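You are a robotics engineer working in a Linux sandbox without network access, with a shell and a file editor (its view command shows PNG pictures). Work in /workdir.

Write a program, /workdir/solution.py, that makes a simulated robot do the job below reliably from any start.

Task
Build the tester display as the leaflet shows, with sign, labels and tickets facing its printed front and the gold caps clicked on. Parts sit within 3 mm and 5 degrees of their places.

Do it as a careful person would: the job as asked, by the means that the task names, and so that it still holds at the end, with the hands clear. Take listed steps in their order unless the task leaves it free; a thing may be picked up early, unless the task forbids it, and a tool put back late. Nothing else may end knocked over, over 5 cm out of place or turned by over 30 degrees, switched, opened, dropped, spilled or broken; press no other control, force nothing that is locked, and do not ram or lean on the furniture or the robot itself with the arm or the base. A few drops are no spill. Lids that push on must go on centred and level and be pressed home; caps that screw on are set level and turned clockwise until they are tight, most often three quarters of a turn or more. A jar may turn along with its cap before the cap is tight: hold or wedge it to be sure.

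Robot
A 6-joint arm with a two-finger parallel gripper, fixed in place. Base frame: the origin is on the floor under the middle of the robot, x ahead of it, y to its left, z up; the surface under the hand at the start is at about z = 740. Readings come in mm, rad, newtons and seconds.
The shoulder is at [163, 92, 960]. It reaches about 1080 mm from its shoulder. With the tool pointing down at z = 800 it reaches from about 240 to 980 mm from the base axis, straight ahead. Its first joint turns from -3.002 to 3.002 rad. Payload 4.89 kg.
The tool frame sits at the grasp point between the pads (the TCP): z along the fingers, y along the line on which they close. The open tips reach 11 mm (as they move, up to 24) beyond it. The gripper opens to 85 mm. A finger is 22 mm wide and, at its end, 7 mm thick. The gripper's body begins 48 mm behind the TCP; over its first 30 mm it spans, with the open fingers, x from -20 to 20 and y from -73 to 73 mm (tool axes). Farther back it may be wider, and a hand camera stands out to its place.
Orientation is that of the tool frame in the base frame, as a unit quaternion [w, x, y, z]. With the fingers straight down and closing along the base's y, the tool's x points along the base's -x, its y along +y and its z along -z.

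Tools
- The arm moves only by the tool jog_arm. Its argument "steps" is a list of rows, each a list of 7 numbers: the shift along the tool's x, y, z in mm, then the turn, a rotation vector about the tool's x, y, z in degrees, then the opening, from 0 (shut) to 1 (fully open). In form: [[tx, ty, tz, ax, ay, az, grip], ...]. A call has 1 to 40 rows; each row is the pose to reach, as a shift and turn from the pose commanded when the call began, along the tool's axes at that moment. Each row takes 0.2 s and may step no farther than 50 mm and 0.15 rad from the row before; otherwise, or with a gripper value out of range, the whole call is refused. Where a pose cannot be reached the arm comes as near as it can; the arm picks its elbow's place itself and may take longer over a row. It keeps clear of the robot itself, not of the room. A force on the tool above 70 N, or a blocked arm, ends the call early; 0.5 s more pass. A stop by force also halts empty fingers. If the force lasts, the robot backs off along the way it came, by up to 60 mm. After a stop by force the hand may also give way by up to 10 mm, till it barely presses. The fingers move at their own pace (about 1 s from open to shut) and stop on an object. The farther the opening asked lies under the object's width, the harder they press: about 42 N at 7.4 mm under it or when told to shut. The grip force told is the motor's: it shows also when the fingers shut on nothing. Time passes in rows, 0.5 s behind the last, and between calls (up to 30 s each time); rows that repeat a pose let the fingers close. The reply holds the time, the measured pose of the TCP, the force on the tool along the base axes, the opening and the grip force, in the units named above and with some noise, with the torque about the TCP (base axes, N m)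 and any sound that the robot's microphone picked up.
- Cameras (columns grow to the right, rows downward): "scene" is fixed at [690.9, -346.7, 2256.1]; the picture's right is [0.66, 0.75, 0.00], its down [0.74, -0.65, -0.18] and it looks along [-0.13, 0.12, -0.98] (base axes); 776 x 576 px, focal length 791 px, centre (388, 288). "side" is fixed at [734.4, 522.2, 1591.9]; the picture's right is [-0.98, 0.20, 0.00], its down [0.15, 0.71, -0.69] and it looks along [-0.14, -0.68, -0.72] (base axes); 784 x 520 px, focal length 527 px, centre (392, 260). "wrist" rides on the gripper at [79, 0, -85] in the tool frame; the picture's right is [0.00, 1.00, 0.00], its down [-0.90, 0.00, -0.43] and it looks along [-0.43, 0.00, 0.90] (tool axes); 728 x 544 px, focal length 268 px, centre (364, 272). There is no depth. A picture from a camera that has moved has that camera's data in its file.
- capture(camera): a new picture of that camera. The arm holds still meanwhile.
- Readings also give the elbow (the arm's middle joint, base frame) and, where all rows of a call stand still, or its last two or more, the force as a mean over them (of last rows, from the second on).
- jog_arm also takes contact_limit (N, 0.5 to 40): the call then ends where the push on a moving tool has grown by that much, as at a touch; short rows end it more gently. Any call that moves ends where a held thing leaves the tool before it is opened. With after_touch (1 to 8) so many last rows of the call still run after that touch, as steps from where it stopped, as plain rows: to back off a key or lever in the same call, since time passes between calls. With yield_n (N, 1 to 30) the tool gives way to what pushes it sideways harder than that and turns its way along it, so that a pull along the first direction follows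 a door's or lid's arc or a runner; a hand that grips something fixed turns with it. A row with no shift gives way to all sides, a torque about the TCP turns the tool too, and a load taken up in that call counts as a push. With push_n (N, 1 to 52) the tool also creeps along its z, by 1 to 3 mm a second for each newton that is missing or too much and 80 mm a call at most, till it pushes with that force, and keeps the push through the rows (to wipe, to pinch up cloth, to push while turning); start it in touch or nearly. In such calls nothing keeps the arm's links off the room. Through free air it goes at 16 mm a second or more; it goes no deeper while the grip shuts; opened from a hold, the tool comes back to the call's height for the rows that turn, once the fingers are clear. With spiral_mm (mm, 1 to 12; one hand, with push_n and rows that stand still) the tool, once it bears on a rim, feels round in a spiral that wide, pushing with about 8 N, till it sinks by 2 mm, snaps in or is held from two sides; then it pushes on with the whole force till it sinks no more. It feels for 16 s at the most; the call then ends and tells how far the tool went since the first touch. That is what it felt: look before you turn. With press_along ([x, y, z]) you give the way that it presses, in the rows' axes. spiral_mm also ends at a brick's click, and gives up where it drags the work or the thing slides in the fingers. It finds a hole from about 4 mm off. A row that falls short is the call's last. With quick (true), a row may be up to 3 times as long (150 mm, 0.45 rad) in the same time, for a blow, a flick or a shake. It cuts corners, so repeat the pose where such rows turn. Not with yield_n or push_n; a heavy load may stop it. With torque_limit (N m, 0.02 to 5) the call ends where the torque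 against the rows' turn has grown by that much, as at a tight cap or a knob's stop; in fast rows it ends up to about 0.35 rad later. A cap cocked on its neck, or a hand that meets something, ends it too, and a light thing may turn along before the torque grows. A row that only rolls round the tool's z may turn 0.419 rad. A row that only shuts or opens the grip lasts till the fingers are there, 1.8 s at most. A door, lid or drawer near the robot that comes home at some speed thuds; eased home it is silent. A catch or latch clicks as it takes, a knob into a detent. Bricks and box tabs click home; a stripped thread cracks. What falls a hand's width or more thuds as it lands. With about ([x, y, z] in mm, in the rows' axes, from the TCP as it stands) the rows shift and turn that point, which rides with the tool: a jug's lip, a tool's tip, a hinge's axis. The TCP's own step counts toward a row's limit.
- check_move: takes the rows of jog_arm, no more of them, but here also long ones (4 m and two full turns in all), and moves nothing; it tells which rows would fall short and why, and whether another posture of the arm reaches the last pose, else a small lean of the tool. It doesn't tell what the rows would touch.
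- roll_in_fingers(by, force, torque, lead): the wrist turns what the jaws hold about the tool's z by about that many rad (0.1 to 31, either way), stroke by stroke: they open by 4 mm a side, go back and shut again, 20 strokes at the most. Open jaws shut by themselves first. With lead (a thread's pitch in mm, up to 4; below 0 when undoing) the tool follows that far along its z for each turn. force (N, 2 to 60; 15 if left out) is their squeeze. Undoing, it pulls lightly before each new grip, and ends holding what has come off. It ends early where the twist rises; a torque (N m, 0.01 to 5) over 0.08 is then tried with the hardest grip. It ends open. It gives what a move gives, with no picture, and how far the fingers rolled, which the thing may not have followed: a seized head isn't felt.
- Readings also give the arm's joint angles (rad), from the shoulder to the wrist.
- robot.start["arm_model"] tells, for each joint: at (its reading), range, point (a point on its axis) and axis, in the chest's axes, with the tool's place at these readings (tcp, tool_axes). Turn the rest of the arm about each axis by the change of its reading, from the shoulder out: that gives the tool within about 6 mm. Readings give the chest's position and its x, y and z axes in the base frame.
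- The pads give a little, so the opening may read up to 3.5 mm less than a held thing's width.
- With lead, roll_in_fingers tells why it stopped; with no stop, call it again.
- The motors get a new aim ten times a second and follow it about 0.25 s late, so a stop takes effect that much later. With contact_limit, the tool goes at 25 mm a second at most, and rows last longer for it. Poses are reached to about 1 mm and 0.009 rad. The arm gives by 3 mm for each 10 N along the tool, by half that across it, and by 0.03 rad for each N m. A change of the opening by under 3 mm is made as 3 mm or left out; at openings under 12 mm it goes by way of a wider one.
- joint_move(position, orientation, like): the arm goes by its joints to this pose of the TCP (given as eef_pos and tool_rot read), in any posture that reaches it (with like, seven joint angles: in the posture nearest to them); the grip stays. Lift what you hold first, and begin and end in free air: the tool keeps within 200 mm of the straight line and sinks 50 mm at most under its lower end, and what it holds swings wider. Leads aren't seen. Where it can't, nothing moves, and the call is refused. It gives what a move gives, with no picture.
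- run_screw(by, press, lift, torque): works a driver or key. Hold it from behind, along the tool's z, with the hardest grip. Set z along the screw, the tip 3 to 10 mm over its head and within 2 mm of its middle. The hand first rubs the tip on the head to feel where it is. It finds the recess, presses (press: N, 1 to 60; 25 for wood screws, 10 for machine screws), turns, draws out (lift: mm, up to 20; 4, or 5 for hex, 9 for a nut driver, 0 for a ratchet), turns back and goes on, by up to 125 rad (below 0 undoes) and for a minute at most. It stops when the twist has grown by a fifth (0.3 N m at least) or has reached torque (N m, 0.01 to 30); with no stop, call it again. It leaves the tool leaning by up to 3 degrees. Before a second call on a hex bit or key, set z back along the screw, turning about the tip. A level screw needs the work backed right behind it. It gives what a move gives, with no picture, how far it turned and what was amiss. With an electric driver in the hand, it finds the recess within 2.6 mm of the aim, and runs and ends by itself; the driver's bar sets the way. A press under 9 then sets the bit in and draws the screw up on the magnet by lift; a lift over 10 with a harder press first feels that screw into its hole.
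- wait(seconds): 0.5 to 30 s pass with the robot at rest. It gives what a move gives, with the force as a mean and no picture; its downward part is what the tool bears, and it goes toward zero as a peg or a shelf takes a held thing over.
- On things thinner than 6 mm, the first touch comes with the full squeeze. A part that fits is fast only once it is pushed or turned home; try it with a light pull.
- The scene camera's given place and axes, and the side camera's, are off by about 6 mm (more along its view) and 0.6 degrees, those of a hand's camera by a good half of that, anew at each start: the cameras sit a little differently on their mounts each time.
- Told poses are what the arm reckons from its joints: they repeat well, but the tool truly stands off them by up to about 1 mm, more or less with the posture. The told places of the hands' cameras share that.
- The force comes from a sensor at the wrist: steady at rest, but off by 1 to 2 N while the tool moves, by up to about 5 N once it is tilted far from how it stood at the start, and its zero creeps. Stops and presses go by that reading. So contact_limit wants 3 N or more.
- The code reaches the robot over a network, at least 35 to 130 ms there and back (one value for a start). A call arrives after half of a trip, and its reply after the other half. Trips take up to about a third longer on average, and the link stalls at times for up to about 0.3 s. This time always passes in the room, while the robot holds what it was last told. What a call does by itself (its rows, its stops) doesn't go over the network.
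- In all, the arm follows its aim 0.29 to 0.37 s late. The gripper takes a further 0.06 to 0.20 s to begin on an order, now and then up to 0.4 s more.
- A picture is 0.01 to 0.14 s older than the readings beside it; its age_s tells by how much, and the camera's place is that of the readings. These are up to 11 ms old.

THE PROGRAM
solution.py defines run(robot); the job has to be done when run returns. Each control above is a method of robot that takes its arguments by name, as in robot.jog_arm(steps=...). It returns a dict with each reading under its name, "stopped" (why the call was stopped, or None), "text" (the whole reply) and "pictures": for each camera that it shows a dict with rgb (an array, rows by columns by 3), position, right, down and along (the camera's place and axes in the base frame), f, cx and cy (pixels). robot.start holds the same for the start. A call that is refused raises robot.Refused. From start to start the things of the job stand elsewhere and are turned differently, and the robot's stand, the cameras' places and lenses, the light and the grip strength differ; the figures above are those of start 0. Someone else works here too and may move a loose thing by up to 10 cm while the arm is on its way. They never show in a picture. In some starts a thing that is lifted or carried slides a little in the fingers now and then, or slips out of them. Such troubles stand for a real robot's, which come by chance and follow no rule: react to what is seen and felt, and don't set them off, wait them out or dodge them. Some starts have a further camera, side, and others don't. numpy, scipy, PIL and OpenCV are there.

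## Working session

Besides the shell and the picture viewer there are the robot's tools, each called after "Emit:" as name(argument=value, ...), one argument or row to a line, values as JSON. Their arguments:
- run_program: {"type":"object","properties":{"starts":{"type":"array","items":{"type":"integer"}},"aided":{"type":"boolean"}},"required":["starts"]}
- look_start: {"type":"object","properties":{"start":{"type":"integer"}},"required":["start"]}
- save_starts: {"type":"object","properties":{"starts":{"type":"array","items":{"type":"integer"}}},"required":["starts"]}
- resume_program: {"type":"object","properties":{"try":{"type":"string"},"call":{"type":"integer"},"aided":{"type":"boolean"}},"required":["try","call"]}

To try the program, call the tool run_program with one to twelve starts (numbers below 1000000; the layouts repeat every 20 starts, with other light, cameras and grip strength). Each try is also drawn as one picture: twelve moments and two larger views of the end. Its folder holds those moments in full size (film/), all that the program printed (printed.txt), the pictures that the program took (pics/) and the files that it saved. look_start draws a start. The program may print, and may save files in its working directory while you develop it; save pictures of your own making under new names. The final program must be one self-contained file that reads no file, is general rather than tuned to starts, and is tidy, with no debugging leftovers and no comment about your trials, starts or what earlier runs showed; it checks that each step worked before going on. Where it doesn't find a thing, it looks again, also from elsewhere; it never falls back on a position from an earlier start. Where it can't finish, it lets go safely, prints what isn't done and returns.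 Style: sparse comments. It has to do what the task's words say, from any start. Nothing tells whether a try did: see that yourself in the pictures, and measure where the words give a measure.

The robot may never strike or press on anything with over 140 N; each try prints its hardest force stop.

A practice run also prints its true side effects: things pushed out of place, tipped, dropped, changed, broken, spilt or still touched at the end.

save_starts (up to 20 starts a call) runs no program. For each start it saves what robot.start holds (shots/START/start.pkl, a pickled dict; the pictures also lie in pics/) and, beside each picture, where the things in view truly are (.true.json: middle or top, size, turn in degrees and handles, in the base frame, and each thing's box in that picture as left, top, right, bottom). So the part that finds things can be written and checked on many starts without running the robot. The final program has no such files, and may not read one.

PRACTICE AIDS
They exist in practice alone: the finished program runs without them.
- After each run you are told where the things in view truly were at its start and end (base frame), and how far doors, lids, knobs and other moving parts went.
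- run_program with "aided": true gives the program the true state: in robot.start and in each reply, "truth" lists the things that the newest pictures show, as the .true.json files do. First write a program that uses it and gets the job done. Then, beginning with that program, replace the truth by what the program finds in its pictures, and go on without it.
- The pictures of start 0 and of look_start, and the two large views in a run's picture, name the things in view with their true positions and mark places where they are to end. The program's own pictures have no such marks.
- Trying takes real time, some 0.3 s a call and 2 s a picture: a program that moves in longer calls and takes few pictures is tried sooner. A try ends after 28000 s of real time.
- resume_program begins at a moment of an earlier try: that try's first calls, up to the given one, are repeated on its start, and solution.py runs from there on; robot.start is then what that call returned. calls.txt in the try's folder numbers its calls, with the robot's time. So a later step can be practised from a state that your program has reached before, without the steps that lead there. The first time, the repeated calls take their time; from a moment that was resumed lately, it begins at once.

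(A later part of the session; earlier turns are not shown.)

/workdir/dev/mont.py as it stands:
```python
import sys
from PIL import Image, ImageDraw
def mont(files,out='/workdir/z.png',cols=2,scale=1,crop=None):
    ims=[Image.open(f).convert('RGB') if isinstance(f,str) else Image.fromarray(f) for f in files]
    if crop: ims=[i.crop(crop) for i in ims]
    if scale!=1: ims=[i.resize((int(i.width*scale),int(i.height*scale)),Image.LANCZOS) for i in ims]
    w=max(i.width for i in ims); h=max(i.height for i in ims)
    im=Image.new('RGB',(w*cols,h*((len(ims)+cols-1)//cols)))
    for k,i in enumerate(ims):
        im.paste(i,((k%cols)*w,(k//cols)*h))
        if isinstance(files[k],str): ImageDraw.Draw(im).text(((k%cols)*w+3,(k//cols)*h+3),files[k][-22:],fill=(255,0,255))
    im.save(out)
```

```bash
cd /workdir; sed -n 1,340p dev/p6.py
```

```text
# ---------------------------------------------------------------- building

SEARCH = [(0.0, 0.0)] + [(r * np.cos(a), r * np.sin(a)) for r, n in ((0.8, 6), (1.6, 10), (2.5, 12))
                         for a in np.arange(n) * 2 * np.pi / n]
STEEPEST = 62.0
SIGN_STAND = shift(y=-13.5)
UNSEEN, UNCLICKED = "isn't to be seen in its place", "hasn't clicked"


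@dataclass
class Grasp:
    tool: np.ndarray            # the tool in the part's frame
    width: float
    opening: float
    cost: float = 0.0
    entry: np.ndarray = None    # the tool as its fingers begin to shut

    def __post_init__(self):
        self.entry = self.tool if self.entry is None else self.entry


@dataclass
class Goal:
    pose: np.ndarray
    depth: float = 0.0
    cost: float = 0.0
    spin: float = None  # for a part's own place: how it is turned there


def rise_over(part, pose, tool):
    """The way out that takes the finger tips over the part."""
    tips = apply(tool, tip_reach(0) * UP)
    return float(np.clip(apply(pose, part.kind.shape.skin)[:, 2].max() - tips[2] + 12, 20, 80))


def grasps(part):
    """The ways to hold a part. A fallen one is taken aslant, with the corners of the pads if need be."""
    kind, margin = part.kind, part.kind.margins[0]
    for lean, (index, (x, height, inset)), (yaw, width) in itertools.product(
            kind.leans, enumerate(kind.grips), kind.widths.items()):
        tool = shift(x, 0, height) @ pointing_down(yaw, lean) @ shift(z=inset - tip_reach(width))
        yield Grasp(tool, width, width + margin, (lean < 0) / 2 + index / 2)
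    for index, (centre, widths) in enumerate(kind.pinches if part.fallen else ()):
        for (yaw, width), lean in itertools.product(widths.items(), range(-175, 180, 10)):
            pinch = centre @ pointing_down(yaw, lean)
            side, across, along = (part.pose @ pinch)[2, :3]
            if -along >= np.cos(np.radians(STEEPEST)) and abs(across) < 0.6:
                for depth in (11, 7, 3.5, 1.9):
                    inset = depth / (abs(side) - along)
                    tool = pinch @ shift(np.sign(side) * (11 - inset), 0, inset - tip_reach(width))
                    if gap(apply(tool, hand_points(round(width + 4))), kind.shape.bulk, 1) >= 1:
                        yield Grasp(tool, width, width + min(margin, 14), index + (11 - depth) / 3)
    if kind is SIGN and part.fallen:
        yield from scoops(np.sign(part.pose[2, 1]))


def scoops(back_up):
    """Grasps of the lying sign in which one finger reaches under its top edge."""
    for yaw, x, roll, opening in itertools.product((90, -90), (0, 25, -25, 50, -50), (20, 35, 45, 55), (31, 21)):
        sine, cosine = np.sin(np.radians(roll)), np.cos(np.radians(roll))
        inset = min(25, (opening / 2 - 3 - 1.5 * cosine) / sine)
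        depth = inset * cosine - 1.5 * sine
        top, hand = shift(x, 0, SIGN.shape.height), pointing_down(yaw) @ shift(z=-tip_reach(3))
        yield Grasp(top @ shift(z=-depth) @ hand, 3, opening, 4 + abs(x) / 20 + 60 / depth,
                    top @ shift(z=-inset) @ turn(x=-back_up * roll) @ hand)


class Planner(Surveyor):
    """Chooses how to take a part and where to take it."""

    def target(self, part):
        """Where a part belongs, going by the parts that take it."""
        if not part.hosts:
            return self.base @ part.place
        seats = np.tile(part.place[:3, 3] + part.depth * UP, (len(part.hosts), 1))
        if len(seats) == 2:
            seats[:, 0] = [host.place[0, 3] for host in part.hosts]
        moved = np.array([apply(inv(self.base) @ host.pose @ inv(host.place), seat)
                          for host, seat in zip(part.hosts, seats)])
        across = moved[-1] - moved[0]
        return (self.base @ shift(*(moved - seats).mean(0)) @ part.place
                @ turn(z=np.degrees(np.arctan2(across[1], across[0]))))

    def awkwardness(self, tool, width, opening, rise, solids):
        """How tight it is for the hand to come to this pose and to leave it; inf if it can't."""
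        stations = [shift(*h * way_out(tool)) @ tool for h in np.linspace(0, rise, 2 + int(rise / 22))]
        if not all(map(self.arm.reaches, (stations[0], stations[-1]))):
            return np.inf
        if gap(apply(tool, hand_points(round(width))), self.grounds(), 0) < -0.8:
            return np.inf
        room = 9.0
        for station in stations:
            room = self.clearance(station, opening, solids, room)
            if room < 1.2:
                return np.inf
        return 30 / room - 30 / 9 + 150 * max(0, self.arm.posture(stations[-1])[0] - 0.95)

    def plan(self, part, goals, choice=None):
        """The handiest grasp that is clear both at the part and at one of the goals, with that goal."""
        held = part is self.held
        choice = choice or ([Grasp(inv(self.hold), self.grasp.width, 0)] if held else list(grasps(part)))
        solids, known = self.obstacles(part, BASE) + [BASE.solids[0].at(raised(self.base, -2))], {}
        first = part.pose @ np.array([grasp.entry for grasp in choice])
        last = np.array([goal.pose for goal in goals])[:, None] @ np.array([grasp.tool for grasp in choice])
        costs = np.degrees(np.arccos(np.clip(-last[..., :3, 1] @ self.base[:3, 0], -1, 1))) / 90
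        costs += [grasp.cost for grasp in choice]
        costs += [[goal.cost + norm(untwist(inv(part.pose) @ goal.pose)[3:]) / 200] for goal in goals]
        for ends in [last] if held else [first, last]:
            angles = slant(ends)
            costs += np.where(angles > STEEPEST, np.inf, angles / 16 + (angles / 40) ** 2)
            costs += 6 * ends[..., 2, 1] ** 2

        def tightness(pose, tool, width, opening, least):
            key = (np.rint(tool * 20).astype(int).tobytes(), width, opening)
            if key not in known:
                known[key] = self.awkwardness(tool, width, opening, max(least, rise_over(part, pose, tool)), solids)
            return known[key]

        best, lowest = None, np.inf
        for i, j in zip(*np.unravel_index(np.argsort(costs, None), costs.shape)):
            goal, grasp, cost = goals[i], choice[j], costs[i, j]
            if cost >= lowest:
                break
            if not held:
                cost += tightness(part.pose, first[j], grasp.width, grasp.opening, 0)
            if cost < lowest:
                tool = raised(last[i, j], min(goal.depth / 2, 4) * part.fallen)
                cost += tightness(goal.pose, tool, grasp.width, grasp.width + part.kind.margins[1], goal.depth + 18)
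            if cost < lowest:
                best, lowest = (grasp, goal), cost
        if best: dbg("plan", part.name, "width", best[0].width, "slants", slant(part.pose @ best[0].entry), slant(best[1].pose @ best[0].tool), "yaw", yaw_and_swing(inv(self.base) @ best[1].pose @ best[0].tool)[0], "goal", best[1].spin, untwist(inv(self.mat) @ best[1].pose).round(), lowest)  #dbg
        else: dbg("no plan", part.name, len(goals))  #dbg
        return best

    def free_spots(self, part):
        """Places on the mat with room to set a part down, the roomiest first."""
        x, y = grid_of(np.array(MAT_SIZE) / 2 - 45, 20)
        points = apply(self.mat, np.c_[x.ravel(), y.ravel(), np.full(x.size, 10)])
        room = np.min([solid.distance(points) for solid in self.obstacles(part)], axis=0)
        worth = np.minimum(room, 75) - 0.03 * norm(points - part.pose[:3, 3], axis=1) - 0.05 * y.ravel()
        worth[room < norm(part.kind.shape.skin[:, :2], axis=1).max() * (0.3 if part.kind is SHELF else 1) + 6] = -np.inf
        found = []
        while len(found) < 5 and worth.max() > -np.inf:
            found.append(points[worth.argmax()])
            worth[norm(points - found[-1], axis=1) < 50] = -np.inf
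        return [standing(point - 10 * UP, heading(self.base)) for point in found]

    def ledges(self, sign):
        """Where the fallen sign can lie on the base with room for a finger under its top edge."""
        back_up, solids, goals = np.sign(sign.pose[2, 1]), self.obstacles(sign), []
        lying = shift(z=1.5) @ turn(x=90) @ turn(z=90 - 90 * back_up) @ shift(z=20 - SIGN.shape.height)
        sides = (0, BASE.size[1]), (90, BASE.size[0]), (-90, BASE.size[0])
        for (yaw, across), along in itertools.product(sides, range(-60, 61, 20)):
            pose = self.base @ turn(z=yaw) @ shift(along, -across / 2) @ lying
            cost = min(grasp.cost + self.awkwardness(pose @ grasp.entry, 3, grasp.opening, 25, solids)
                       for grasp in scoops(back_up) if slant(pose @ grasp.entry) < STEEPEST)
            goals.append(Goal(pose, 0, cost + abs(along) / 30))
        return goals

    def resting_places(self, part):
        """Where a part can wait: in its rack, upright on the mat, or, halfway up from its head, lying."""
        kind = part.kind
        goals = self.ledges(part) if kind is SIGN and part.fallen else []
        if part.home is not None:
            goals += [Goal(part.home @ turn(z=spin), kind.rack[2] - RACK_FLOOR, spin / 90) for spin in (0, 180)]
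        lying = raised(turn(x=-90), kind.shape.skin[:, 1].max()) @ shift(*-kind.shape.middle)
        for (rank, spot), yaw in itertools.product(enumerate(self.free_spots(part)), range(-180, 180, 30)):
            cost = 4 + rank + abs(yaw) / (100 if part.fallen else 15)
            goals.append(Goal(spot @ turn(z=yaw), 0, cost + 20 * (kind in (SIGN, TICKET))))
            if tilt(part.pose) > 115:
                goals.append(Goal(spot @ turn(z=yaw) @ lying, 0, cost + 10))
        racks, others = self.racks(), self.things(part, BASE)
        base = [BASE.solids[0].at(self.base)]
        return [goal for goal in goals if gap(skin := apply(goal.pose, kind.shape.skin), others, 1) >= 1
                and (goal.depth or gap(skin, others + racks, 4) >= 4 and gap(skin + 5 * UP, base, 4) >= 4)]

    def next_move(self, part):
        """A grasp and a goal: the part's own place or, failing that, one from which it is handier to take."""
        found = None
        if part.kind is SIGN and tilt(part.pose) > 8:
            found = self.plan(part, [Goal(self.base @ SIGN_STAND, spin=0)])
        elif not (part.fallen and part.kind.round):
            found = self.plan(part, [Goal(self.target(part) @ turn(z=spin), part.depth, spin=spin)
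                                     for spin in part.kind.spins])
        goals = [] if found else self.resting_places(part)
        return self.plan(part, goals) if goals else found

    def fingertips_on(self, part, point, way=np.zeros(3)):
        """The handiest pose in which the shut finger tips touch a point from above and can go that way."""
        solids, options = self.obstacles(part), []
        for lean, yaw in itertools.product(range(0, 51, 10), range(-180, 180, 30)):
            tool = frame((self.base @ pointing_down(yaw, lean))[:3, :3])
            tool = shift(*point - apply(tool, (9 * (lean > 0), 0, tip_reach(0)))) @ tool
            cost = max(self.awkwardness(shift(*share * way) @ tool, 0, 0, 25, solids) for share in (0, 0.5, 1))
            options.append((cost + lean / 8 + abs(yaw) / 200, tool))
        cost, tool = min(options, key=lambda option: option[0])
        if cost == np.inf:
            raise Trouble(f"the hand can't get at the {part.name}")
        return tool


class Builder(Planner):
    """Takes the parts one by one, seats them, checks them, and puts right what has gone wrong."""

    def __init__(self, robot):
        super().__init__(robot)
        self.grasp = None
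        self.upset = False

    def approach(self, part, choose):
        """Brings the hand over a part and makes sure of where that is. Returns choose's grasp and goal."""
        arm = self.arm
        for _ in range(4):
            found = choose(part)
            if found is None:
                return None
            grasp, before = found[0], part.pose
            if abs(arm.opening - grasp.opening) > 3:
                arm.grip(grasp.opening)
            tool = before @ grasp.entry
            over = shift(*rise_over(part, before, tool) * way_out(tool)) @ tool
            views = []
            if part.kind in (SIGN, TICKET) and not part.fallen:
                self.travel(self.within_reach(shift(*15 * UP - 60 * self.base[:3, 1]) @ over))
                views.append(self.look())
            self.travel(over)
            views.append(self.look())
            pose, share = self.refit(part, before, views, 5)
            dbg("hover", untwist(inv(before) @ pose), share)  #dbg
            if share < (0.45 if part.doubted else part.kind.plain):
                part.doubted = True
                part.lose()
                raise Trouble(f"the {part.name} isn't where it was")
            part.pose = self.facing(part, pose, views)
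            change = untwist(inv(before) @ part.pose)
            if part.kind in (POT, TESTER): dbg("facing", change[5])  #dbg
            if norm(change[:3]) < 4 and norm(change[3:]) < 7:
                self.mind_neighbours(part, views)
                return found
        raise Trouble(f"the {part.name} doesn't stand still")

    def mind_neighbours(self, part, views):
        for other in self.standing_about(part):
            if not other.done and other.kind is not CUP and norm((other.pose - part.pose)[:2, 3]) < 170:
                share = colour_share(other, other.pose, views, self.things(other) + self.racks())
                dbg("neighbour", other.name, share, level=1 + (share > 0.4))  #dbg
                if share < 0.1 and not other.doubted:
                    other.doubted = True
                    raise Trouble(f"the {other.name} isn't where it was")

    def close_on(self, part, grasp):
        arm, tool = self.arm, part.pose @ grasp.entry
        out, rise = way_out(tool), rise_over(part, part.pose, tool)
        over, short = shift(*rise * out) @ tool, 0.0
        arm.settle(shift(*(rise - 8) * out) @ tool)
        flat = gap(apply(tool, hand_points(round(grasp.width))), self.grounds(), 1) < 1
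        if arm.advance(-(rise - 8 + 5 * flat) * out, 6, 2 if flat else 5):
            growth = (tip_reach(grasp.opening) - tip_reach(grasp.width)) * tool[2, 2]
            short = (arm.pose - tool)[:3, 3] @ out + (growth if flat else 0.5)
            dbg("touched", short, flat, growth, arm.reply["force"])  #dbg
            if short > 3:
                arm.glide(over)
                raise Trouble(f"the fingers met something at the {part.name}")
        arm.settle(shift(*short * out) @ tool)
        error = untwist(inv(arm.pose) @ tool) * (1, 0, 1, 0, 1, 0)
        arm.grip(grasp.width - part.kind.squeeze)
        dbg("gripped", arm.width, arm.reply["force"], untwist(inv(tool) @ arm.pose))  #dbg
        widest = grasp.width + 2.5 if grasp.entry is grasp.tool else grasp.opening - 3
        if not max(1.2, grasp.width - 4.5) < arm.width < widest:
            arm.grip(grasp.opening)
            arm.glide(over)
            raise Trouble(f"the fingers missed the {part.name}")
        self.held, self.hold, self.grasp = part, twist(error) @ inv(grasp.tool), grasp

    def lift(self):
        arm, low = self.arm, self.arm.aim
        way = 36 * way_out(low) if self.grasp.entry is self.grasp.tool else 80 * UP
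        try:
            arm.glide(shift(*way) @ low, 10)
        except Trouble:
            if arm.holds():
                arm.advance((low - arm.aim)[:3, 3], 3)
                self.let_go(self.held.pose)
            raise

    def let_go(self, pose):
        arm, part = self.arm, self.held
        part.pose, self.held = pose, None
        arm.grip(max(arm.width, self.grasp.width) + part.kind.margins[1])
        out = way_out(arm.aim)
        rise = rise_over(part, pose, arm.pose) + max(0.0, (arm.pose - arm.aim)[:3, 3] @ out)
        arm.glide(shift(*rise * out) @ arm.aim, 10)

    def feel_hold(self, view):
        """Updates how the part sits in the fingers. Tells by how much it has slid."""
        part, before = self.held, view.tool @ self.hold
        shape, tips = part.kind.shape, tip_reach(self.arm.width)
        up, across = way_out(view.tool), view.tool[:3, 1]
        axes = frame(np.c_[np.cross(across, up), across, up], apply(view.tool, (tips - 10) * UP))
        pads = apply(view.tool, spots((-10, 0, 10), [0], tips - np.arange(1, 37, 5)))
        swing = 0.4 if slant(view.tool) < 25 or part.kind is SIGN else 2.0

        def tried(penalty, drop, span, loose):
            pose, share = fit(shape, shift(*-drop * up) @ before, [view], span, loose, axes)
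            share *= shape.distance(apply(inv(pose), pads)).min() < 0
            return share * min(1.0, 0.5 + colour_share(part, pose, [view])) - penalty, share, pose

        found = [tried(0, 0, np.zeros(6), (0.6, 0.4, 0.6, 0.4, swing, 0.4))]
        found += [tried(0.05 + abs(drop) / 400, drop, (0, 0, 4, 0, 0, 0), (0.6, 0.4, 4, 0.4, swing, 0.4))
                  for drop in (-4, 4, 12, 20, 28)]
        found.append(tried(0.3 / (1 + swing / 2), 0, (6, 0, 12, 0, 6 + 6 * swing, 0), (9, 0.4, 9, 0.4, 15, 0.4)))
        _, share, pose = max(found, key=lambda f: f[0])
        dbg("in hand", untwist(inv(axes) @ pose @ inv(before) @ axes), [f[0] for f in found], self.arm.width)  #dbg
        if share < 0.35 or not -4.5 < self.arm.width - self.grasp.width < 2.5:
            raise Trouble(f"the {part.name} isn't in the fingers as it should be")
        self.hold, part.pose = inv(view.tool) @ pose, pose
        change = untwist(inv(before) @ pose)
        return max(norm(change[:3]), norm(change[3:5]))

    def regrip_sign(self):
        """Stands the held sign on the base, where it levels itself, and takes hold of it anew."""
        arm, sign, stand, old = self.arm, self.held, self.base @ SIGN_STAND, self.grasp
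        self.travel(raised(stand @ old.tool, 55))
        arm.advance(-70 * UP, 7, 3)
        dbg("sign stands", self.height_over(stand), arm.reply["force"], arm.reply["moment"])  #dbg
        sign.pose = stand
        choice = [grasp for grasp in grasps(sign) if grasp.tool[:3, 1] @ old.tool[:3, 1] > 0]
        found = self.plan(sign, [Goal(self.target(sign), sign.depth)], choice)
        self.grasp = found[0] if found else choice[0]
        arm.grip(13)
        arm.settle(stand @ self.grasp.tool)
        arm.grip(0)
        view = self.look()
        pose, share = fit(SIGN.shape, stand, [view], (7, 0, 0, 0, 0, 0), (7, 0.6, 0.4, 0.6, 0.2, 0.4),
                          stand @ shift(z=65))
        dbg("regripped", untwist(inv(stand) @ pose), share, arm.width)  #dbg
        self.hold = inv(view.tool) @ pose
        self.lift()

    def seen_in_place(self, part, views, span=0.0):
```

```bash
cd /workdir; sed -n 341,670p dev/p6.py; cat dev/tail.py dev/build.sh dev/inject1.py
```

```text
        tipping = {POST: 2.6, SUPPORT: 2.0}.get(part.kind, 0)
        loose = [0.3 + span] * 2 + [0.5 + span] + [0.5 + tipping] * 2 + [0 if part.kind.round else 1]
        hiding = self.held.solids() if self.held else []
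        sunk = 0 if part.kind in (SIGN, CAP, SHELF) else part.depth + 0.5
        return fit(part.kind.shape, part.pose, views, (span, span, span, tipping, tipping, 0), loose,
                   blockers=self.things(part) + hiding, floor=part.pose[2, 3] + sunk if sunk else -np.inf)

    def line_up(self, part, spin, doubt):
        """Holds the part over its place and looks at both. Returns the place."""
        aside = shift(y=-60, z=12) if part.kind is SIGN else shift()
        for _ in range(3):
            self.travel(raised(self.target(part) @ aside @ turn(z=spin) @ inv(self.hold), part.depth + 18))
            view = self.look()
            slid = self.feel_hold(view)
            if part.kind.round:
                angle = untwist(inv(part.pose) @ self.facing(part, part.pose, [view]))[5]
                if part.kind in (POT, TESTER): dbg("in hand facing", angle)  #dbg
                self.hold = self.hold @ turn(z=angle * (abs(angle) < 20))
            self.follow_base([view])
            for host in part.hosts:
                pose, share = self.seen_in_place(host, [view], 1.0 * (host.kind is SHELF))
                dbg("host", host.name, untwist(inv(self.base @ host.place) @ pose), share, level=1 + (not doubt))  #dbg
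                host.pose = pose if share > 0.5 and (doubt or host.kind is SHELF) else self.base @ host.place
            target = self.target(part) @ turn(z=spin)
            if slid < 3:
                return target
            if part.kind is SIGN:
                self.regrip_sign()
            elif not self.plan(part, [Goal(target, part.depth)]):
                break
        raise Trouble(f"the {part.name} has slid in the fingers")

    def height_over(self, target):
        return (self.arm.pose @ self.hold)[2, 3] - target[2, 3]

    def seat(self, target, depth, offsets):
        """Lowers the held part into a hole, trying beside it where it meets the rim."""
        arm, kind, rim = self.arm, self.held.kind, depth
        above = raised(target @ inv(self.hold), rim + 3)
        arm.glide(raised(above, max(0.0, (arm.aim - above)[2, 3])))
        if arm.advance((above - arm.aim)[:3, 3], 4):
            offsets = ()
        for dx, dy in offsets:
            arm.settle(raised(target @ shift(dx, dy) @ inv(self.hold), rim + 3))
            arm.advance(-(depth + 10) * UP, 4, 1.5 if kind.squeeze < 5 else 3)
            sunk = rim - self.height_over(target)
            dbg("descent", (dx, dy), depth - sunk, arm.reply["force"], arm.reply.get("heard"))  #dbg
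            if 2.5 < sunk < depth - 1.2 and kind is not CAP:
                arm.advance(-(depth - sunk + 6) * UP, 10, 2)
                sunk = rim - self.height_over(target)
                dbg("push", depth - sunk, arm.reply["force"])  #dbg
            if sunk > max(3.5, depth - 6):
                return True
            arm.glide(raised(arm.aim, max(0.0, sunk) + 3), 10)
            rim -= sunk * (abs(sunk) < 2.5)
        arm.glide(raised(arm.aim, 15), 10)
        return False

    def seat_sign(self, sign, target):
        """Dips one tab into its groove, leans that post aside a little, and swings the other tab in."""
        arm = self.arm

        def tipped(x, z, angle):
            return target @ shift(x, 0, sign.depth + z) @ turn(y=-angle) @ inv(self.hold)

        arm.glide(raised(arm.aim, 24))
        arm.glide(tipped(0, 42, 0))
        arm.settle(tipped(2.3, 40, 6))
        arm.jog([arm.aim] * 3)
        free = np.array(arm.reply["moment"])
        for pose in (tipped(2.3, 1.7, 6), tipped(-2.5, 1.7, 6), tipped(-1.9, -9, 0), tipped(0, -14, 0)):
            stopped = arm.jog(between(arm.aim, pose, 4, 1), contact_limit=4)
            torque = (arm.reply["moment"] - free) @ target[:3, 1]
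            dbg("sign entry", bool(stopped), self.height_over(target), arm.reply["force"], torque)  #dbg
            if stopped or abs(torque) > 0.16:
                break
        else:
            arm.advance((raised(self.base @ sign.place @ inv(self.hold), -9) - arm.aim)[:3, 3], 7)
            dbg("sign down", self.height_over(target), arm.reply["force"])  #dbg
            if self.height_over(target) < 8:
                return True
        arm.glide(raised(arm.aim, sign.depth + 45 - self.height_over(target)), 10)
        return False

    def install(self, part, spin):
        """Puts the held part in its place."""
        self.arm.snapped = False
        for attempt, offsets in enumerate((SEARCH[:7], SEARCH[:17], SEARCH)):
            if part.kind is SIGN and (attempt or tilt(part.pose) > 8):
                self.regrip_sign()
            target = self.line_up(part, spin, attempt > 0)
            dbg_state(self, "inspected " + part.name)  #dbg
            if self.seat_sign(part, target) if part.kind is SIGN else self.seat(target, part.depth, offsets):
                break
        else:
            raise Trouble(f"the {part.name} doesn't go in")
        if part.kind is CAP and not self.arm.snapped:
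            self.arm.advance(-14 * UP, 24, 2)
            dbg("click", self.arm.reply.get("heard"), self.arm.reply["force"])  #dbg
        part.done, part.clicked = True, self.arm.snapped
        self.let_go(target @ turn(z=-spin))

    def set_down(self, goal):
        """Puts the held part in its rack or on the mat. Tells whether it did."""
        arm = self.arm
        self.travel(raised(goal.pose @ inv(self.hold), goal.depth + 20))
        with contextlib.suppress(Trouble):
            self.feel_hold(self.look())
        if goal.depth:
            if not self.seat(goal.pose, goal.depth, SEARCH[:17]):
                return False
        else:
            arm.glide(raised(goal.pose @ inv(self.hold), 20))
            arm.advance(-34 * UP, 3, 3)
        dbg("set down", self.height_over(goal.pose))  #dbg
        self.let_go(goal.pose)
        return True

    def put_away(self):
        """Sets down what the fingers hold, wherever that can be done."""
        goals = self.resting_places(self.held)
        while goals and (found := self.plan(self.held, goals)):
            if self.set_down(found[1]):
                return
            goals = [goal for goal in goals if not goal.depth]
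        self.arm.advance(-300 * UP, 3, 8)
        self.let_go(self.arm.pose @ self.hold)

    def drag(self, part):
        """Draws a part that the fingers can't get round into the open, under their shut tips."""
        arm, shape = self.arm, part.kind.shape
        middle, skin = apply(part.pose, shape.middle), apply(part.pose, shape.skin)
        solids = self.obstacles(part, *[BASE] * int(skin[:, 2].min() > self.base[2, 3] - 3))
        solids += [block(2000, 200, -99, 99, 0, -MAT_SIZE[1] / 2 - 100).at(self.mat)]
        ways = [45 * turn(z=angle)[:3, 0] for angle in range(0, 360, 20)]
        way = max(ways, key=lambda w: sum(gap(skin + share * w, solids, 22) for share in (0.2, 0.6, 1)))
        heights = np.arange(shape.radius, 0, -0.5)
        inside = shape.distance(apply(inv(part.pose), middle + heights[:, None] * UP)) < 0
        tool = self.fingertips_on(part, middle + heights[inside.argmax()] * UP, way)
        dbg("drag", way)  #dbg
        arm.grip(0)
        self.travel(raised(tool, 22))
        arm.advance(-26 * UP, 3)
        arm.press(4, way)
        part.lose(shift(*way) @ part.pose)

    def move(self, part):
        """Takes a part to its place, or a step nearer to that."""
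        found = self.approach(part, self.next_move)
        if found is None:
            return self.drag(part)
        grasp, goal = found
        self.close_on(part, grasp)
        self.lift()
        if goal.spin is not None:
            self.install(part, goal.spin)
        elif not self.set_down(goal):
            self.put_away()

    def press_cap(self, cap):
        """Presses a cap home from above with the shut finger tips."""
        arm = self.arm
        on_top = self.fingertips_on(cap, apply(cap.pose, CAP.shape.height * UP))
        self.travel(raised(on_top, 22))
        arm.grip(0)
        arm.snapped = False
        for force in (32, 50):
            if not cap.clicked:
                arm.settle(raised(on_top, 6))
                arm.advance(-12 * UP, 4, 3)
                arm.press(force)
                cap.clicked = arm.snapped
                dbg("top press", force, cap.clicked, untwist(inv(on_top) @ arm.pose))  #dbg

    def straighten(self, sign):
        """Takes hold of the seated sign and brings it, and the posts with it, back to the middle."""
        place = self.base @ sign.place
        found = self.approach(sign, lambda part: self.plan(part, [Goal(place)]))
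        if found:
            self.close_on(sign, found[0])
            try:
                self.arm.settle(raised(place, (sign.pose - place)[2, 3]) @ inv(self.hold))
            finally:
                self.let_go(place)
            for part in self.parts:
                if part.done and part.kind in (POST, CAP):
                    part.pose = self.base @ part.place

    def fault(self, part, views, enough=0.45):
        """What the views show to be wrong with a seated part, or None."""
        pose, share = self.seen_in_place(part, views, 1.5)
        if share < enough:
            dbg("UNSEEN", part.name, share)  #dbg
            return UNSEEN
        part.pose = self.facing(part, pose, views)
        off = inv(self.base @ part.place) @ part.pose
        dbg("SEEN", part.name, untwist(off), share, len(views))  #dbg
        if part.kind is CAP and not part.clicked:
            return UNCLICKED
        if norm(apply(off, part.kind.shape.middle) - part.kind.shape.middle) > 2.4 or tilt(off) > 3.5:
            return "isn't quite in its place"
        if part.kind.spins is not ANY_WAY and min(abs(wrap(heading(off) - s)) for s in part.kind.spins) > 3:
            return "doesn't face the front"
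        return None

    def examine(self, part):
        """A seated part's fault, going by a glance or, if that leaves a doubt, by views from three sides."""
        if part.kind is not SIGN:
            fault = self.fault(part, [self.look()], part.kind.plain + 0.05)
            if fault in (None, UNCLICKED):
                return fault
        middle = apply(part.pose, part.kind.shape.middle)
        views = self.look_from([(middle, 130 + part.kind.shape.radius, yaw, 35) for yaw in (-45, 0, 45)])
        self.follow_base(views)
        return self.fault(part, views)

    def mend(self, part, fault):
        sign = self.part_of(SIGN)
        pinned = any(other.done and (part in other.hosts or other.kind is CAP and part is sign)
                     for other in self.parts)
        if fault is UNCLICKED:
            self.press_cap(part)
        elif part.kind in (POST, SIGN, CAP) and sign.done and fault is not UNSEEN:
            self.straighten(sign)
        elif not pinned and not part.clicked:
            part.done = False
            if fault is UNSEEN:
                part.lose()

    def free_hand(self):
        arm = self.arm
        if self.held and arm.holds():
            return self.put_away()
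        if self.held:
            part, self.held = self.held, None
            part.lose(arm.pose @ self.hold)
        clear = raised(arm.aim, 45)
        if arm.reaches(clear):
            arm.advance(45 * way_out(arm.aim), 10, 15)

    def see_to(self, part):
        """Works at a part until it sits in its place and looks right, as far as that can be done."""
        mended = unfound = 0
        for _ in range(14):
            try:
                if self.upset or part.pose is None:
                    self.free_hand()
                    self.arm.grip(FULL_OPENING)
                    self.survey_again()
                    self.upset = False
                self.arm.jog([self.arm.aim])  #dbg
                dbg_state(self, "before " + part.name)  #dbg
                unfound = (unfound + 1) * (part.pose is None)
                if unfound == 4:
                    break
                if unfound:
                    raise Trouble(f"the {part.name} isn't to be found")
                if not part.done:
                    self.move(part)
                    continue
                part.flaw = self.examine(part)
                if part.flaw is None or mended == 2:
                    return
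                print(f"The {part.name} {part.flaw}.")
                mended += 1
                self.mend(part, part.flaw)
            except Trouble as trouble:
                dbg("TROUBLE", trouble)  #dbg
                print(f"At the {part.name}: {str(trouble)[:70]}.")
                self.upset = True
        raise Trouble(f"the {part.name} can't be put in its place")

    def front_views(self):
        stations = [(-110, 20, 60, 230, -30, 35), (0, 71, 170, 260, 0, 35), (0, -20, 40, 230, 0, 40),
                    (110, 20, 60, 230, 30, 35), (0, 0, 60, 330, 0, 15)]
        views = self.look_from([(apply(self.base, s[:3]), *s[3:]) for s in stations])
        self.follow_base(views)
        return views

    def build(self):
        if "resume" in _S: _load(self, _S["resume"])  #dbg
        for attempts_left in (2, 1, 0):
            if self.surveyed: break  #dbg
            try:
                self.survey()
                break
            except Trouble:
                if not attempts_left:
                    raise
        for part in self.parts:
            if part.done: continue  #dbg
            self.see_to(part)
        self.arm.grip(FULL_OPENING)
        for _ in range(2):
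            views = self.front_views()
            doubtful = [part for part in self.parts if self.fault(part, views)]
            for part in doubtful:
                self.see_to(part)
            if not doubtful:
                break

    def finish(self):
        """Lets go safely, takes the hand clear, and tells what isn't done."""
        if self.base is not None:
            with contextlib.suppress(Trouble):
                self.free_hand()
            with contextlib.suppress(Trouble):
                self.arm.grip(FULL_OPENING)
                clear = self.vantage(self.base[:3, 3], 420, 0, 20)
                if clear is not None:
                    self.travel(clear)
        wanting = [f"the {part.name} {part.flaw if part.done else 'is not in its place'}"
                   for part in self.parts if part.flaw or not part.done]
        print("Not done: " + "; ".join(wanting) + "." if wanting else "The display is built.")


def run(robot):
    builder = Builder(robot)
    _S["builder"] = builder  #dbg
    try:
        builder.build()
    except Trouble as trouble:
        print(f"Stopped: {trouble}.")
    finally:
        builder.finish()


# ---- debugging trailer
import os as _os, pickle as _pickle, time as _time, traceback as _tb
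np.set_printoptions(precision=2, suppress=True, linewidth=220)
_S = {"calls": 0, "time": 0.0, "views": [], "file": None}


def _fmt(a):
    if isinstance(a, (float, np.floating)):
        return f"{a:.2f}"
    if isinstance(a, (list, tuple)):
        return "[" + " ".join(_fmt(x) for x in a) + "]"
    return str(a)


def dbg(*a, level=1):
    if _S["file"] is None:
        _S["file"] = open("dbg.txt", "a")
    _S["file"].write(f"{level} #{_S['calls']} t={_S['time']:.0f} c={_time.process_time():.0f} " + " ".join(_fmt(x) for x in a) + "\n")
    _S["file"].flush()


def dbg_view(view):
    _os.makedirs("views", exist_ok=True)
    d = dict(view.__dict__)
    d["rgb"] = np.clip(view.rgb, 0, 255).astype(np.uint8)
    d["blockers"] = [(s.half, s.round, s.pose) for s in view.blockers]
    _pickle.dump(d, open(f"views/{_S['calls']:04d}.pkl", "wb"))


_PF = ("pose", "home", "last_seen", "doubted", "done", "clicked", "flaw")


def _dump(b):
    return dict(leaflet=b.leaflet, mat=b.mat, base=b.base, error=b.error, surveyed=b.surveyed, upset=b.upset,
                balance=b.balance, mounts=b.mounts, held=b.held and b.held.name, hold=b.hold,
                grasp=b.grasp and (b.grasp.tool, b.grasp.width, b.grasp.opening),
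                parts={p.name: {k: getattr(p, k) for k in _PF} for p in b.parts}, aim=b.arm.aim, opening=b.arm.opening,
                start={k: v for k, v in _S["start"].items() if k != "pictures"}, calls=_S["calls"])


def _load(b, d):
    b.mat, b.base, b.error, b.balance, b.mounts, b.hold = (d[k] for k in ("mat", "base", "error", "balance", "mounts", "hold"))
    b.surveyed, b.upset = d.get("surveyed", True), d.get("upset", False)
    b.leaflet = d.get("leaflet")
    b.grasp = d.get("grasp") and Grasp(*(*d["grasp"], 40)[:3])
    racks = [p[:3, 3] for h, r, p in d.get("racks", [])]
    for p in b.parts:
        v = d["parts"][p.name]
            p.__dict__.update(v)
        else:
            p.pose, p.done = v
            p.clicked = p.done and p.kind is CAP
            old = [q for h, r, q in d["racks"] if p.kind.rack and np.allclose(2 * h, p.kind.rack)]
            if old:
                q = old[[o.name for o in b.parts if o.kind is p.kind].index(p.name)]
                p.home = standing((*q[:2, 3], b.mat[2, 3] + RACK_FLOOR), heading(q))
        if p.name == d["held"]:
            b.held = p
    b.arm.aim, b.arm.opening, b.extra = d["aim"], d["opening"], d.get("extra")


def dbg_state(b, name, **extra):
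    _os.makedirs("states", exist_ok=True)
    _pickle.dump(dict(_dump(b), extra=extra), open(f"states/{_S['calls']:04d}_{name.replace(' ', '_')}.pkl", "wb"))


class _Spy:
    def __init__(self, robot):
        self._r, self.start, self.Refused = robot, robot.start, robot.Refused

    def __getattr__(self, name):
        def call(**k):
            _S["calls"] += 1
            b, todo = _S.get("builder"), _S.get("inject", [])
            hit = [t for t in todo if b and b.held and t[0] == b.held.name]
            if hit and name == "jog_arm" and len(k["steps"]) >= 8 and any(f.name == "travel" for f in _tb.extract_stack()):
                todo.remove(hit[0])
                rows, g = k["steps"], k["steps"][0][6]
                n = max(1, min(len(rows) - 2, int(hit[0][1] * len(rows))))
                wide = min(1.0, (b.arm.width + 12) / 85)
                self._r.jog_arm(steps=rows[:n] + [row[:6] + [wide] for row in rows[n:n + 2]])
                r = dict(self._r.jog_arm(steps=[[0, 0, 0, 0, 0, 0, wide]] * 3 + [[0, 0, 0, 0, 0, 0, g]]), stopped="injected drop")
                _S["calls"] += 1
                dbg("INJECTED", hit[0][0], untwist(inv(b.mat) @ b.arm.pose))
                return r
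            r = getattr(self._r, name)(**k)
            if "time" in r:
                _S["time"] = r["time"]
            if r.get("truth"):
                _S["truth"] = r["truth"]
                if name == "capture":
                    _os.makedirs("truth", exist_ok=True)
                    _pickle.dump(r["truth"], open(f"truth/{_S['calls']:04d}.pkl", "wb"))
            if name != "capture":
                open("texts.txt", "a").write(f"#{_S['calls']} {r['text']}\n")
            return r
        return call


_run = run
INJECT = {}


def run(robot):
    spy = _Spy(robot)
    _S["start"] = dict(robot.start)
    _S["inject"] = list(INJECT.get(int(_os.getcwd().split("start")[-1]), []))
    if INJECT:
        see_to = Builder.see_to

        def lenient(self, part):
            try:
                see_to(self, part)
            except Trouble as t:
                dbg("GAVE UP", t)
                if any(part in other.hosts for other in self.parts):
                    raise
        Builder.see_to = lenient
    if RESUME:
        d = _pickle.load(open(RESUME, "rb"))
        _S["calls"], _S["resume"] = d["calls"], d
        _S["start"] = spy.start = {**d["start"], **robot.start}
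    try:
        _run(spy)
    except Exception:
        dbg(_tb.format_exc())
        print(_tb.format_exc()[-600:])
#!/bin/bash
# [INJ=file] build.sh [clean | statefile]
cd /workdir
if [ "$1" = clean ]; then cat dev/p[1-9].py | grep -v '#dbg$' > solution.py
else cat dev/p[1-9].py dev/tail.py $INJ > solution.py
  if [ -n "$1" ]; then echo "RESUME = '$(realpath $1)'" >> solution.py; else echo "RESUME = None" >> solution.py; fi
fi
python3 -m py_compile solution.py && wc -l solution.py
INJECT = {
 1: [("left post", .3), ("left cap", .5), ("green pot", .5), ("green ticket", .5)],
 2: [("sign", .15), ("steel cup", .5), ("blue ticket", .2)],
 3: [("sign", .6), ("pink tester", .5), ("brown ticket", .8)],
 4: [("right post", .7), ("left support", .4), ("teal tester", .8), ("blue pot", .8)],
 5: [("right cap", .85), ("shelf", .3), ("steel cup", .8)],
 6: [("sign", .9), ("shelf", .8), ("brown pot", .2), ("green ticket", .85)],
}
```

```bash
cd /workdir; cat dev/h.py dev/ed.py dev/log.sh dev/show.py dev/search_t.py; ls runs/019_start5/states | tr '\n' ' ' | head -c 2500
```

```text
"""offline harness: exec(open('dev/h.py').read())"""
import sys,glob,pickle,os,json,time
sys.path.insert(0,'/workdir/dev')
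from mont import mont
exec(''.join(open(f).read() for f in sorted(glob.glob('/workdir/dev/p[1-9].py')))+open('/workdir/dev/tail.py').read())
LEVEL=1
def dbg(*a,level=1):
    if level<=LEVEL: print(' '.join(_fmt(x) for x in a))
def dbg_view(v): pass
def dbg_state(*a,**k): pass
def rundir(n):
    n,_,s=str(n).partition('/'); return glob.glob(f'/workdir/runs/{int(n):03d}_'+(f'start{s}' if s else '*'))[0]
def load_view(f):
    d=pickle.load(open(f,'rb')); v=View.__new__(View); v.__dict__.update(d); v.rgb=np.float32(v.rgb)
    v.blockers=[Solid(-h,h,r,p) for h,r,p in d['blockers']]; v.n=int(os.path.basename(f)[:4]); return v
def views_of(n,lo=0,hi=9999): return [load_view(f) for f in sorted(glob.glob(rundir(n)+'/views/*.pkl')) if lo<=int(os.path.basename(f)[:4])<=hi]
def view_at(n,k): return load_view(rundir(n)+f'/views/{k:04d}.pkl')
class _R: pass
def bench_of(n,name='survey',k=0):
    d=pickle.load(open(sorted(glob.glob(rundir(n)+f'/states/*{name}*.pkl'))[k],'rb')); r=_R(); r.start=d['start']; r.Refused=KeyError
    b=globals().get('Builder',Bench)(r); _load(b,d); b.P={p.name:p for p in b.parts}; return b
def u8(v): return np.clip(v.rgb,0,255).astype(np.uint8)
def overlay(v,shape,pose,size=70,s=3,**h):
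    t=Trace(v,shape,pose,1,**h); H,W=v.rgb.shape[:2]
    if size:
        c=np.median(t.pixels,0).astype(int) if len(t.pixels) else np.array([364,272]); c=np.clip(c,size,[W-size,H-size]); o=c-size
        a=u8(v)[o[1]:o[1]+2*size,o[0]:o[0]+2*size]
    else: a=u8(v); o=np.zeros(2)
    a=cv2.resize(a,None,fx=s,fy=s,interpolation=cv2.INTER_CUBIC)
    for p in ((t.pixels-o+.5)*s-.5).round().astype(int): cv2.circle(a,tuple(map(int,p)),0 if size else 1,(255,0,0),-1)
    return a
def truth0(s):
    out={}
    for f in glob.glob(f'/workdir/shots/{s%20}/pics/*.true.json'):
        for t in json.load(open(f))['things']: out[(t['name'],tuple(t['centre']))]=t
    return list(out.values())

TN={POST:'grooved post',SIGN:'header sign',SUPPORT:'shelf support',SHELF:'display shelf'}
def tname(p): return TN.get(p.kind) or {TESTER:p.colour+' tester',POT:p.colour+' cream pot',TICKET:p.colour+' name ticket'}.get(p.kind)
def compare(b,T):
    out=[]
    for p in b.parts:
        if p.pose is None: out.append(p.name+' MISSING'); continue
        c=[t for t in T if t['name']==tname(p)]
        if not c: continue
        m=apply(p.pose,(0,0,c[0]['size'][2]/2)); t=min(c,key=lambda t:norm(m-t['centre']))
        e=m-t['centre']; y=wrap(heading(p.pose)-t['yaw'],180 if len(p.kind.spins)==2 else 360)
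        out.append(f"{p.name} {norm(e[:2]):.1f}/{e[2]:.1f}/{y:.0f}"+('!!' if norm(e)>2 or abs(y)>3 else ''))
    return '; '.join(out)
def sub(f,*pairs):
    s=open(f).read()
    for a,b in pairs:
        assert s.count(a)==1,(f,a,s.count(a))
        s=s.replace(a,b)
    open(f,'w').write(s)
def span(f,a,b,new):
    s=open(f).read(); i=s.index(a); j=s.index(b,i); open(f,'w').write(s[:i]+new+s[j:])
#!/bin/bash
# log.sh rundir-glob [from-pattern] : compact level-1 log
for d in /workdir/runs/$1*; do echo "== $(basename $d)"; grep -v '^2 ' $d/dbg.txt | sed -n "/${2:-plan}/,\$p" | sed 's/^1 \(#[0-9]*\) t=[0-9]* c=[0-9]*/\1/; s/  */ /g; s/\[ /[/g; s/ \]/]/g; s/-0\. /0 /g; s/ 0\. / 0 /g' | cut -c1-${W:-170}; done
"""show.py run/start n n n ... [name=part] : montage of saved views (nearest at or before n), with the truth of a part"""
exec(open('dev/h.py').read())
r=sys.argv[1]; A=[a for a in sys.argv[2:] if a.isdigit()]; names=[a for a in sys.argv[2:] if not a.isdigit()]
N=sorted(int(os.path.basename(f)[:4]) for f in glob.glob(rundir(r)+'/views/*.pkl')); ims=[]
b=bench_of(r,'before_left_post'); W=int(os.environ.get('W',480)); C=int(os.environ.get('C',3))
for a in A:
    n=max(k for k in N if k<=int(a)); v=view_at(r,n); im=cv2.resize(u8(v),(W,W*3//4),interpolation=cv2.INTER_AREA)
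    cv2.putText(im,str(n),(5,20),0,0.7,(255,0,0),2); ims.append(im)
    f=rundir(r)+f'/truth/{n:04d}.pkl'
    for t in pickle.load(open(f,'rb')) if os.path.exists(f) else []:
        if any(x in t['name'] for x in names): print(n,t['name'],'mat',apply(inv(b.mat),t['centre']).round(1),'yaw',round(wrap(t['yaw']-heading(b.mat))),'tilt',t['tilt'],'tcp',apply(inv(b.mat),v.tool[:3,3]).round())
ims+=[ims[0]*0]*(-len(ims)%C)
cv2.imwrite('/tmp/a.png',np.vstack([np.hstack(ims[i:i+C]) for i in range(0,len(ims),C)])[...,::-1])
"""search_t.py run/start name [k] : replay a saved search"""
exec(open('dev/h.py').read())
LEVEL=int(os.environ.get('L',1)); rows=[]
for arg in sys.argv[1:]:
    r,name,k=(arg+':0').split(':')[:3]; k=int(k)
    st=sorted(glob.glob(rundir(r)+f'/states/*searched_{name}*')); n=int(os.path.basename(st[k])[:4])
    b=bench_of(r,'searched_'+name,k); p=b.P[name.replace('_',' ')]; p.pose=None
    V=views_of(r,n-int(os.environ.get('BACK',28)),n); m=b.extra.get('close',5); close=V[-m:]
    far=[v for v in V if v.camera[2,3]-b.mat[2,3]>385 and v not in close][-7:]
    if b.leaflet is None:
        v0=views_of(r,0,40)[:9]
        for v in v0: v.camera=v.told@b.error
        b.leaflet=find_leaflet(v0,b.mat)
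    seen=[]
    def lr(mid,d): seen.append(mid); return close if norm(mid-b.extra['middle'])<90 else []
    b.look_round=lr
    t=time.time(); pose,sh=b.search(p,far); print('==',arg,f'{time.time()-t:.0f}s share {sh:.2f}')
    if pose is None: continue
    tf=rundir(r)+f'/truth/{n:04d}.pkl'
    if os.path.exists(tf) and tname(p):
        T=[t for t in pickle.load(open(tf,'rb')) if t['name']==tname(p)]
        if T:
            mid=apply(pose,(0,0,p.kind.shape.height/2)); t=min(T,key=lambda t:norm(mid-t['centre'])); print('   err',mid-t['centre'],'tilt',round(tilt(pose)),t['tilt'])
    S=int(p.kind.shape.radius*1.6+12)
    rows.append(np.hstack([cv2.resize(overlay(v,p.kind.shape,pose,S,max(2,150//S)),(300,300)) for v in (close*2)[:5]]))
if rows: cv2.imwrite('/tmp/a.png',np.vstack(rows)[...,::-1])
0029_before_left_post.pkl 0042_inspected_left_post.pkl 0049_before_left_post.pkl 0051_before_right_post.pkl 0068_inspected_right_post.pkl 0078_before_right_post.pkl 0080_before_sign.pkl 0095_inspected_sign.pkl 0110_before_sign.pkl 0117_before_left_cap.pkl 0128_inspected_left_cap.pkl 0139_before_left_cap.pkl 0141_before_right_cap.pkl 0161_before_right_cap.pkl 0200_searched_right_cap.pkl 0201_before_right_cap.pkl 0230_searched_right_cap.pkl 0231_before_right_cap.pkl 0260_searched_right_cap.pkl 0272_searched_right_cap.pkl 0282_searched_right_cap.pkl 0293_searched_green_ticket.pkl 0302_searched_green_ticket.pkl 0311_searched_green_ticket.pkl 0322_searched_blue_ticket.pkl 0331_searched_blue_ticket.pkl 0340_searched_brown_ticket.pkl 0341_before_right_cap.pkl 0368_searched_right_cap.pkl 0380_searched_right_cap.pkl 0390_searched_right_cap.pkl 0391_before_right_cap.pkl 0402_inspected_right_cap.pkl 0434_inspected_right_cap.pkl 0515_inspected_right_cap.pkl 0523_before_right_cap.pkl 0554_searched_right_cap.pkl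 0566_searched_right_cap.pkl 0576_searched_right_cap.pkl 0577_before_right_cap.pkl 0609_searched_right_cap.pkl 0620_searched_right_cap.pkl 0632_searched_right_cap.pkl 0633_before_right_cap.pkl 0665_searched_right_cap.pkl 0677_searched_right_cap.pkl 0685_searched_right_cap.pkl 0696_searched_green_ticket.pkl 0705_searched_green_ticket.pkl 0714_searched_green_ticket.pkl 0725_searched_blue_ticket.pkl 0734_searched_blue_ticket.pkl 0743_searched_blue_ticket.pkl 0752_searched_brown_ticket.pkl 0753_before_right_cap.pkl 0784_searched_right_cap.pkl 0795_searched_right_cap.pkl 0807_searched_right_cap.pkl 0808_before_right_cap.pkl 0840_searched_right_cap.pkl 0852_searched_right_cap.pkl 0862_searched_right_cap.pkl 0863_before_right_cap.pkl 0895_searched_right_cap.pkl 0906_searched_right_cap.pkl 0918_searched_right_cap.pkl 0919_before_right_cap.pkl 0946_searched_right_cap.pkl 0958_searched_right_cap.pkl 0966_searched_right_cap.pkl 0977_searched_green_ticket.pkl 0986_searched_green_ticket.pkl 0995_searched_green_ticket.pkl 1006_searched_blue_ticket.pkl 1015_searched_blue_ticket.pkl 1024_searched_brown_ticket.pkl 1025_before_right_cap.pkl 1051_searched_right_cap.pkl 1062_searched_right_cap.pkl 1074_searched_right_cap.pkl 1075_before_left_support.pkl 1090_inspected_left_support.pkl 1097_before_left_support.pkl 1099_before_right_support.pkl 1108_inspected_right_support.pkl 1115_before_right_support.pkl 1117_before_shelf.pkl 1157_searched_right_cap.pkl 1158_before_shelf.pkl 1174_in
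```

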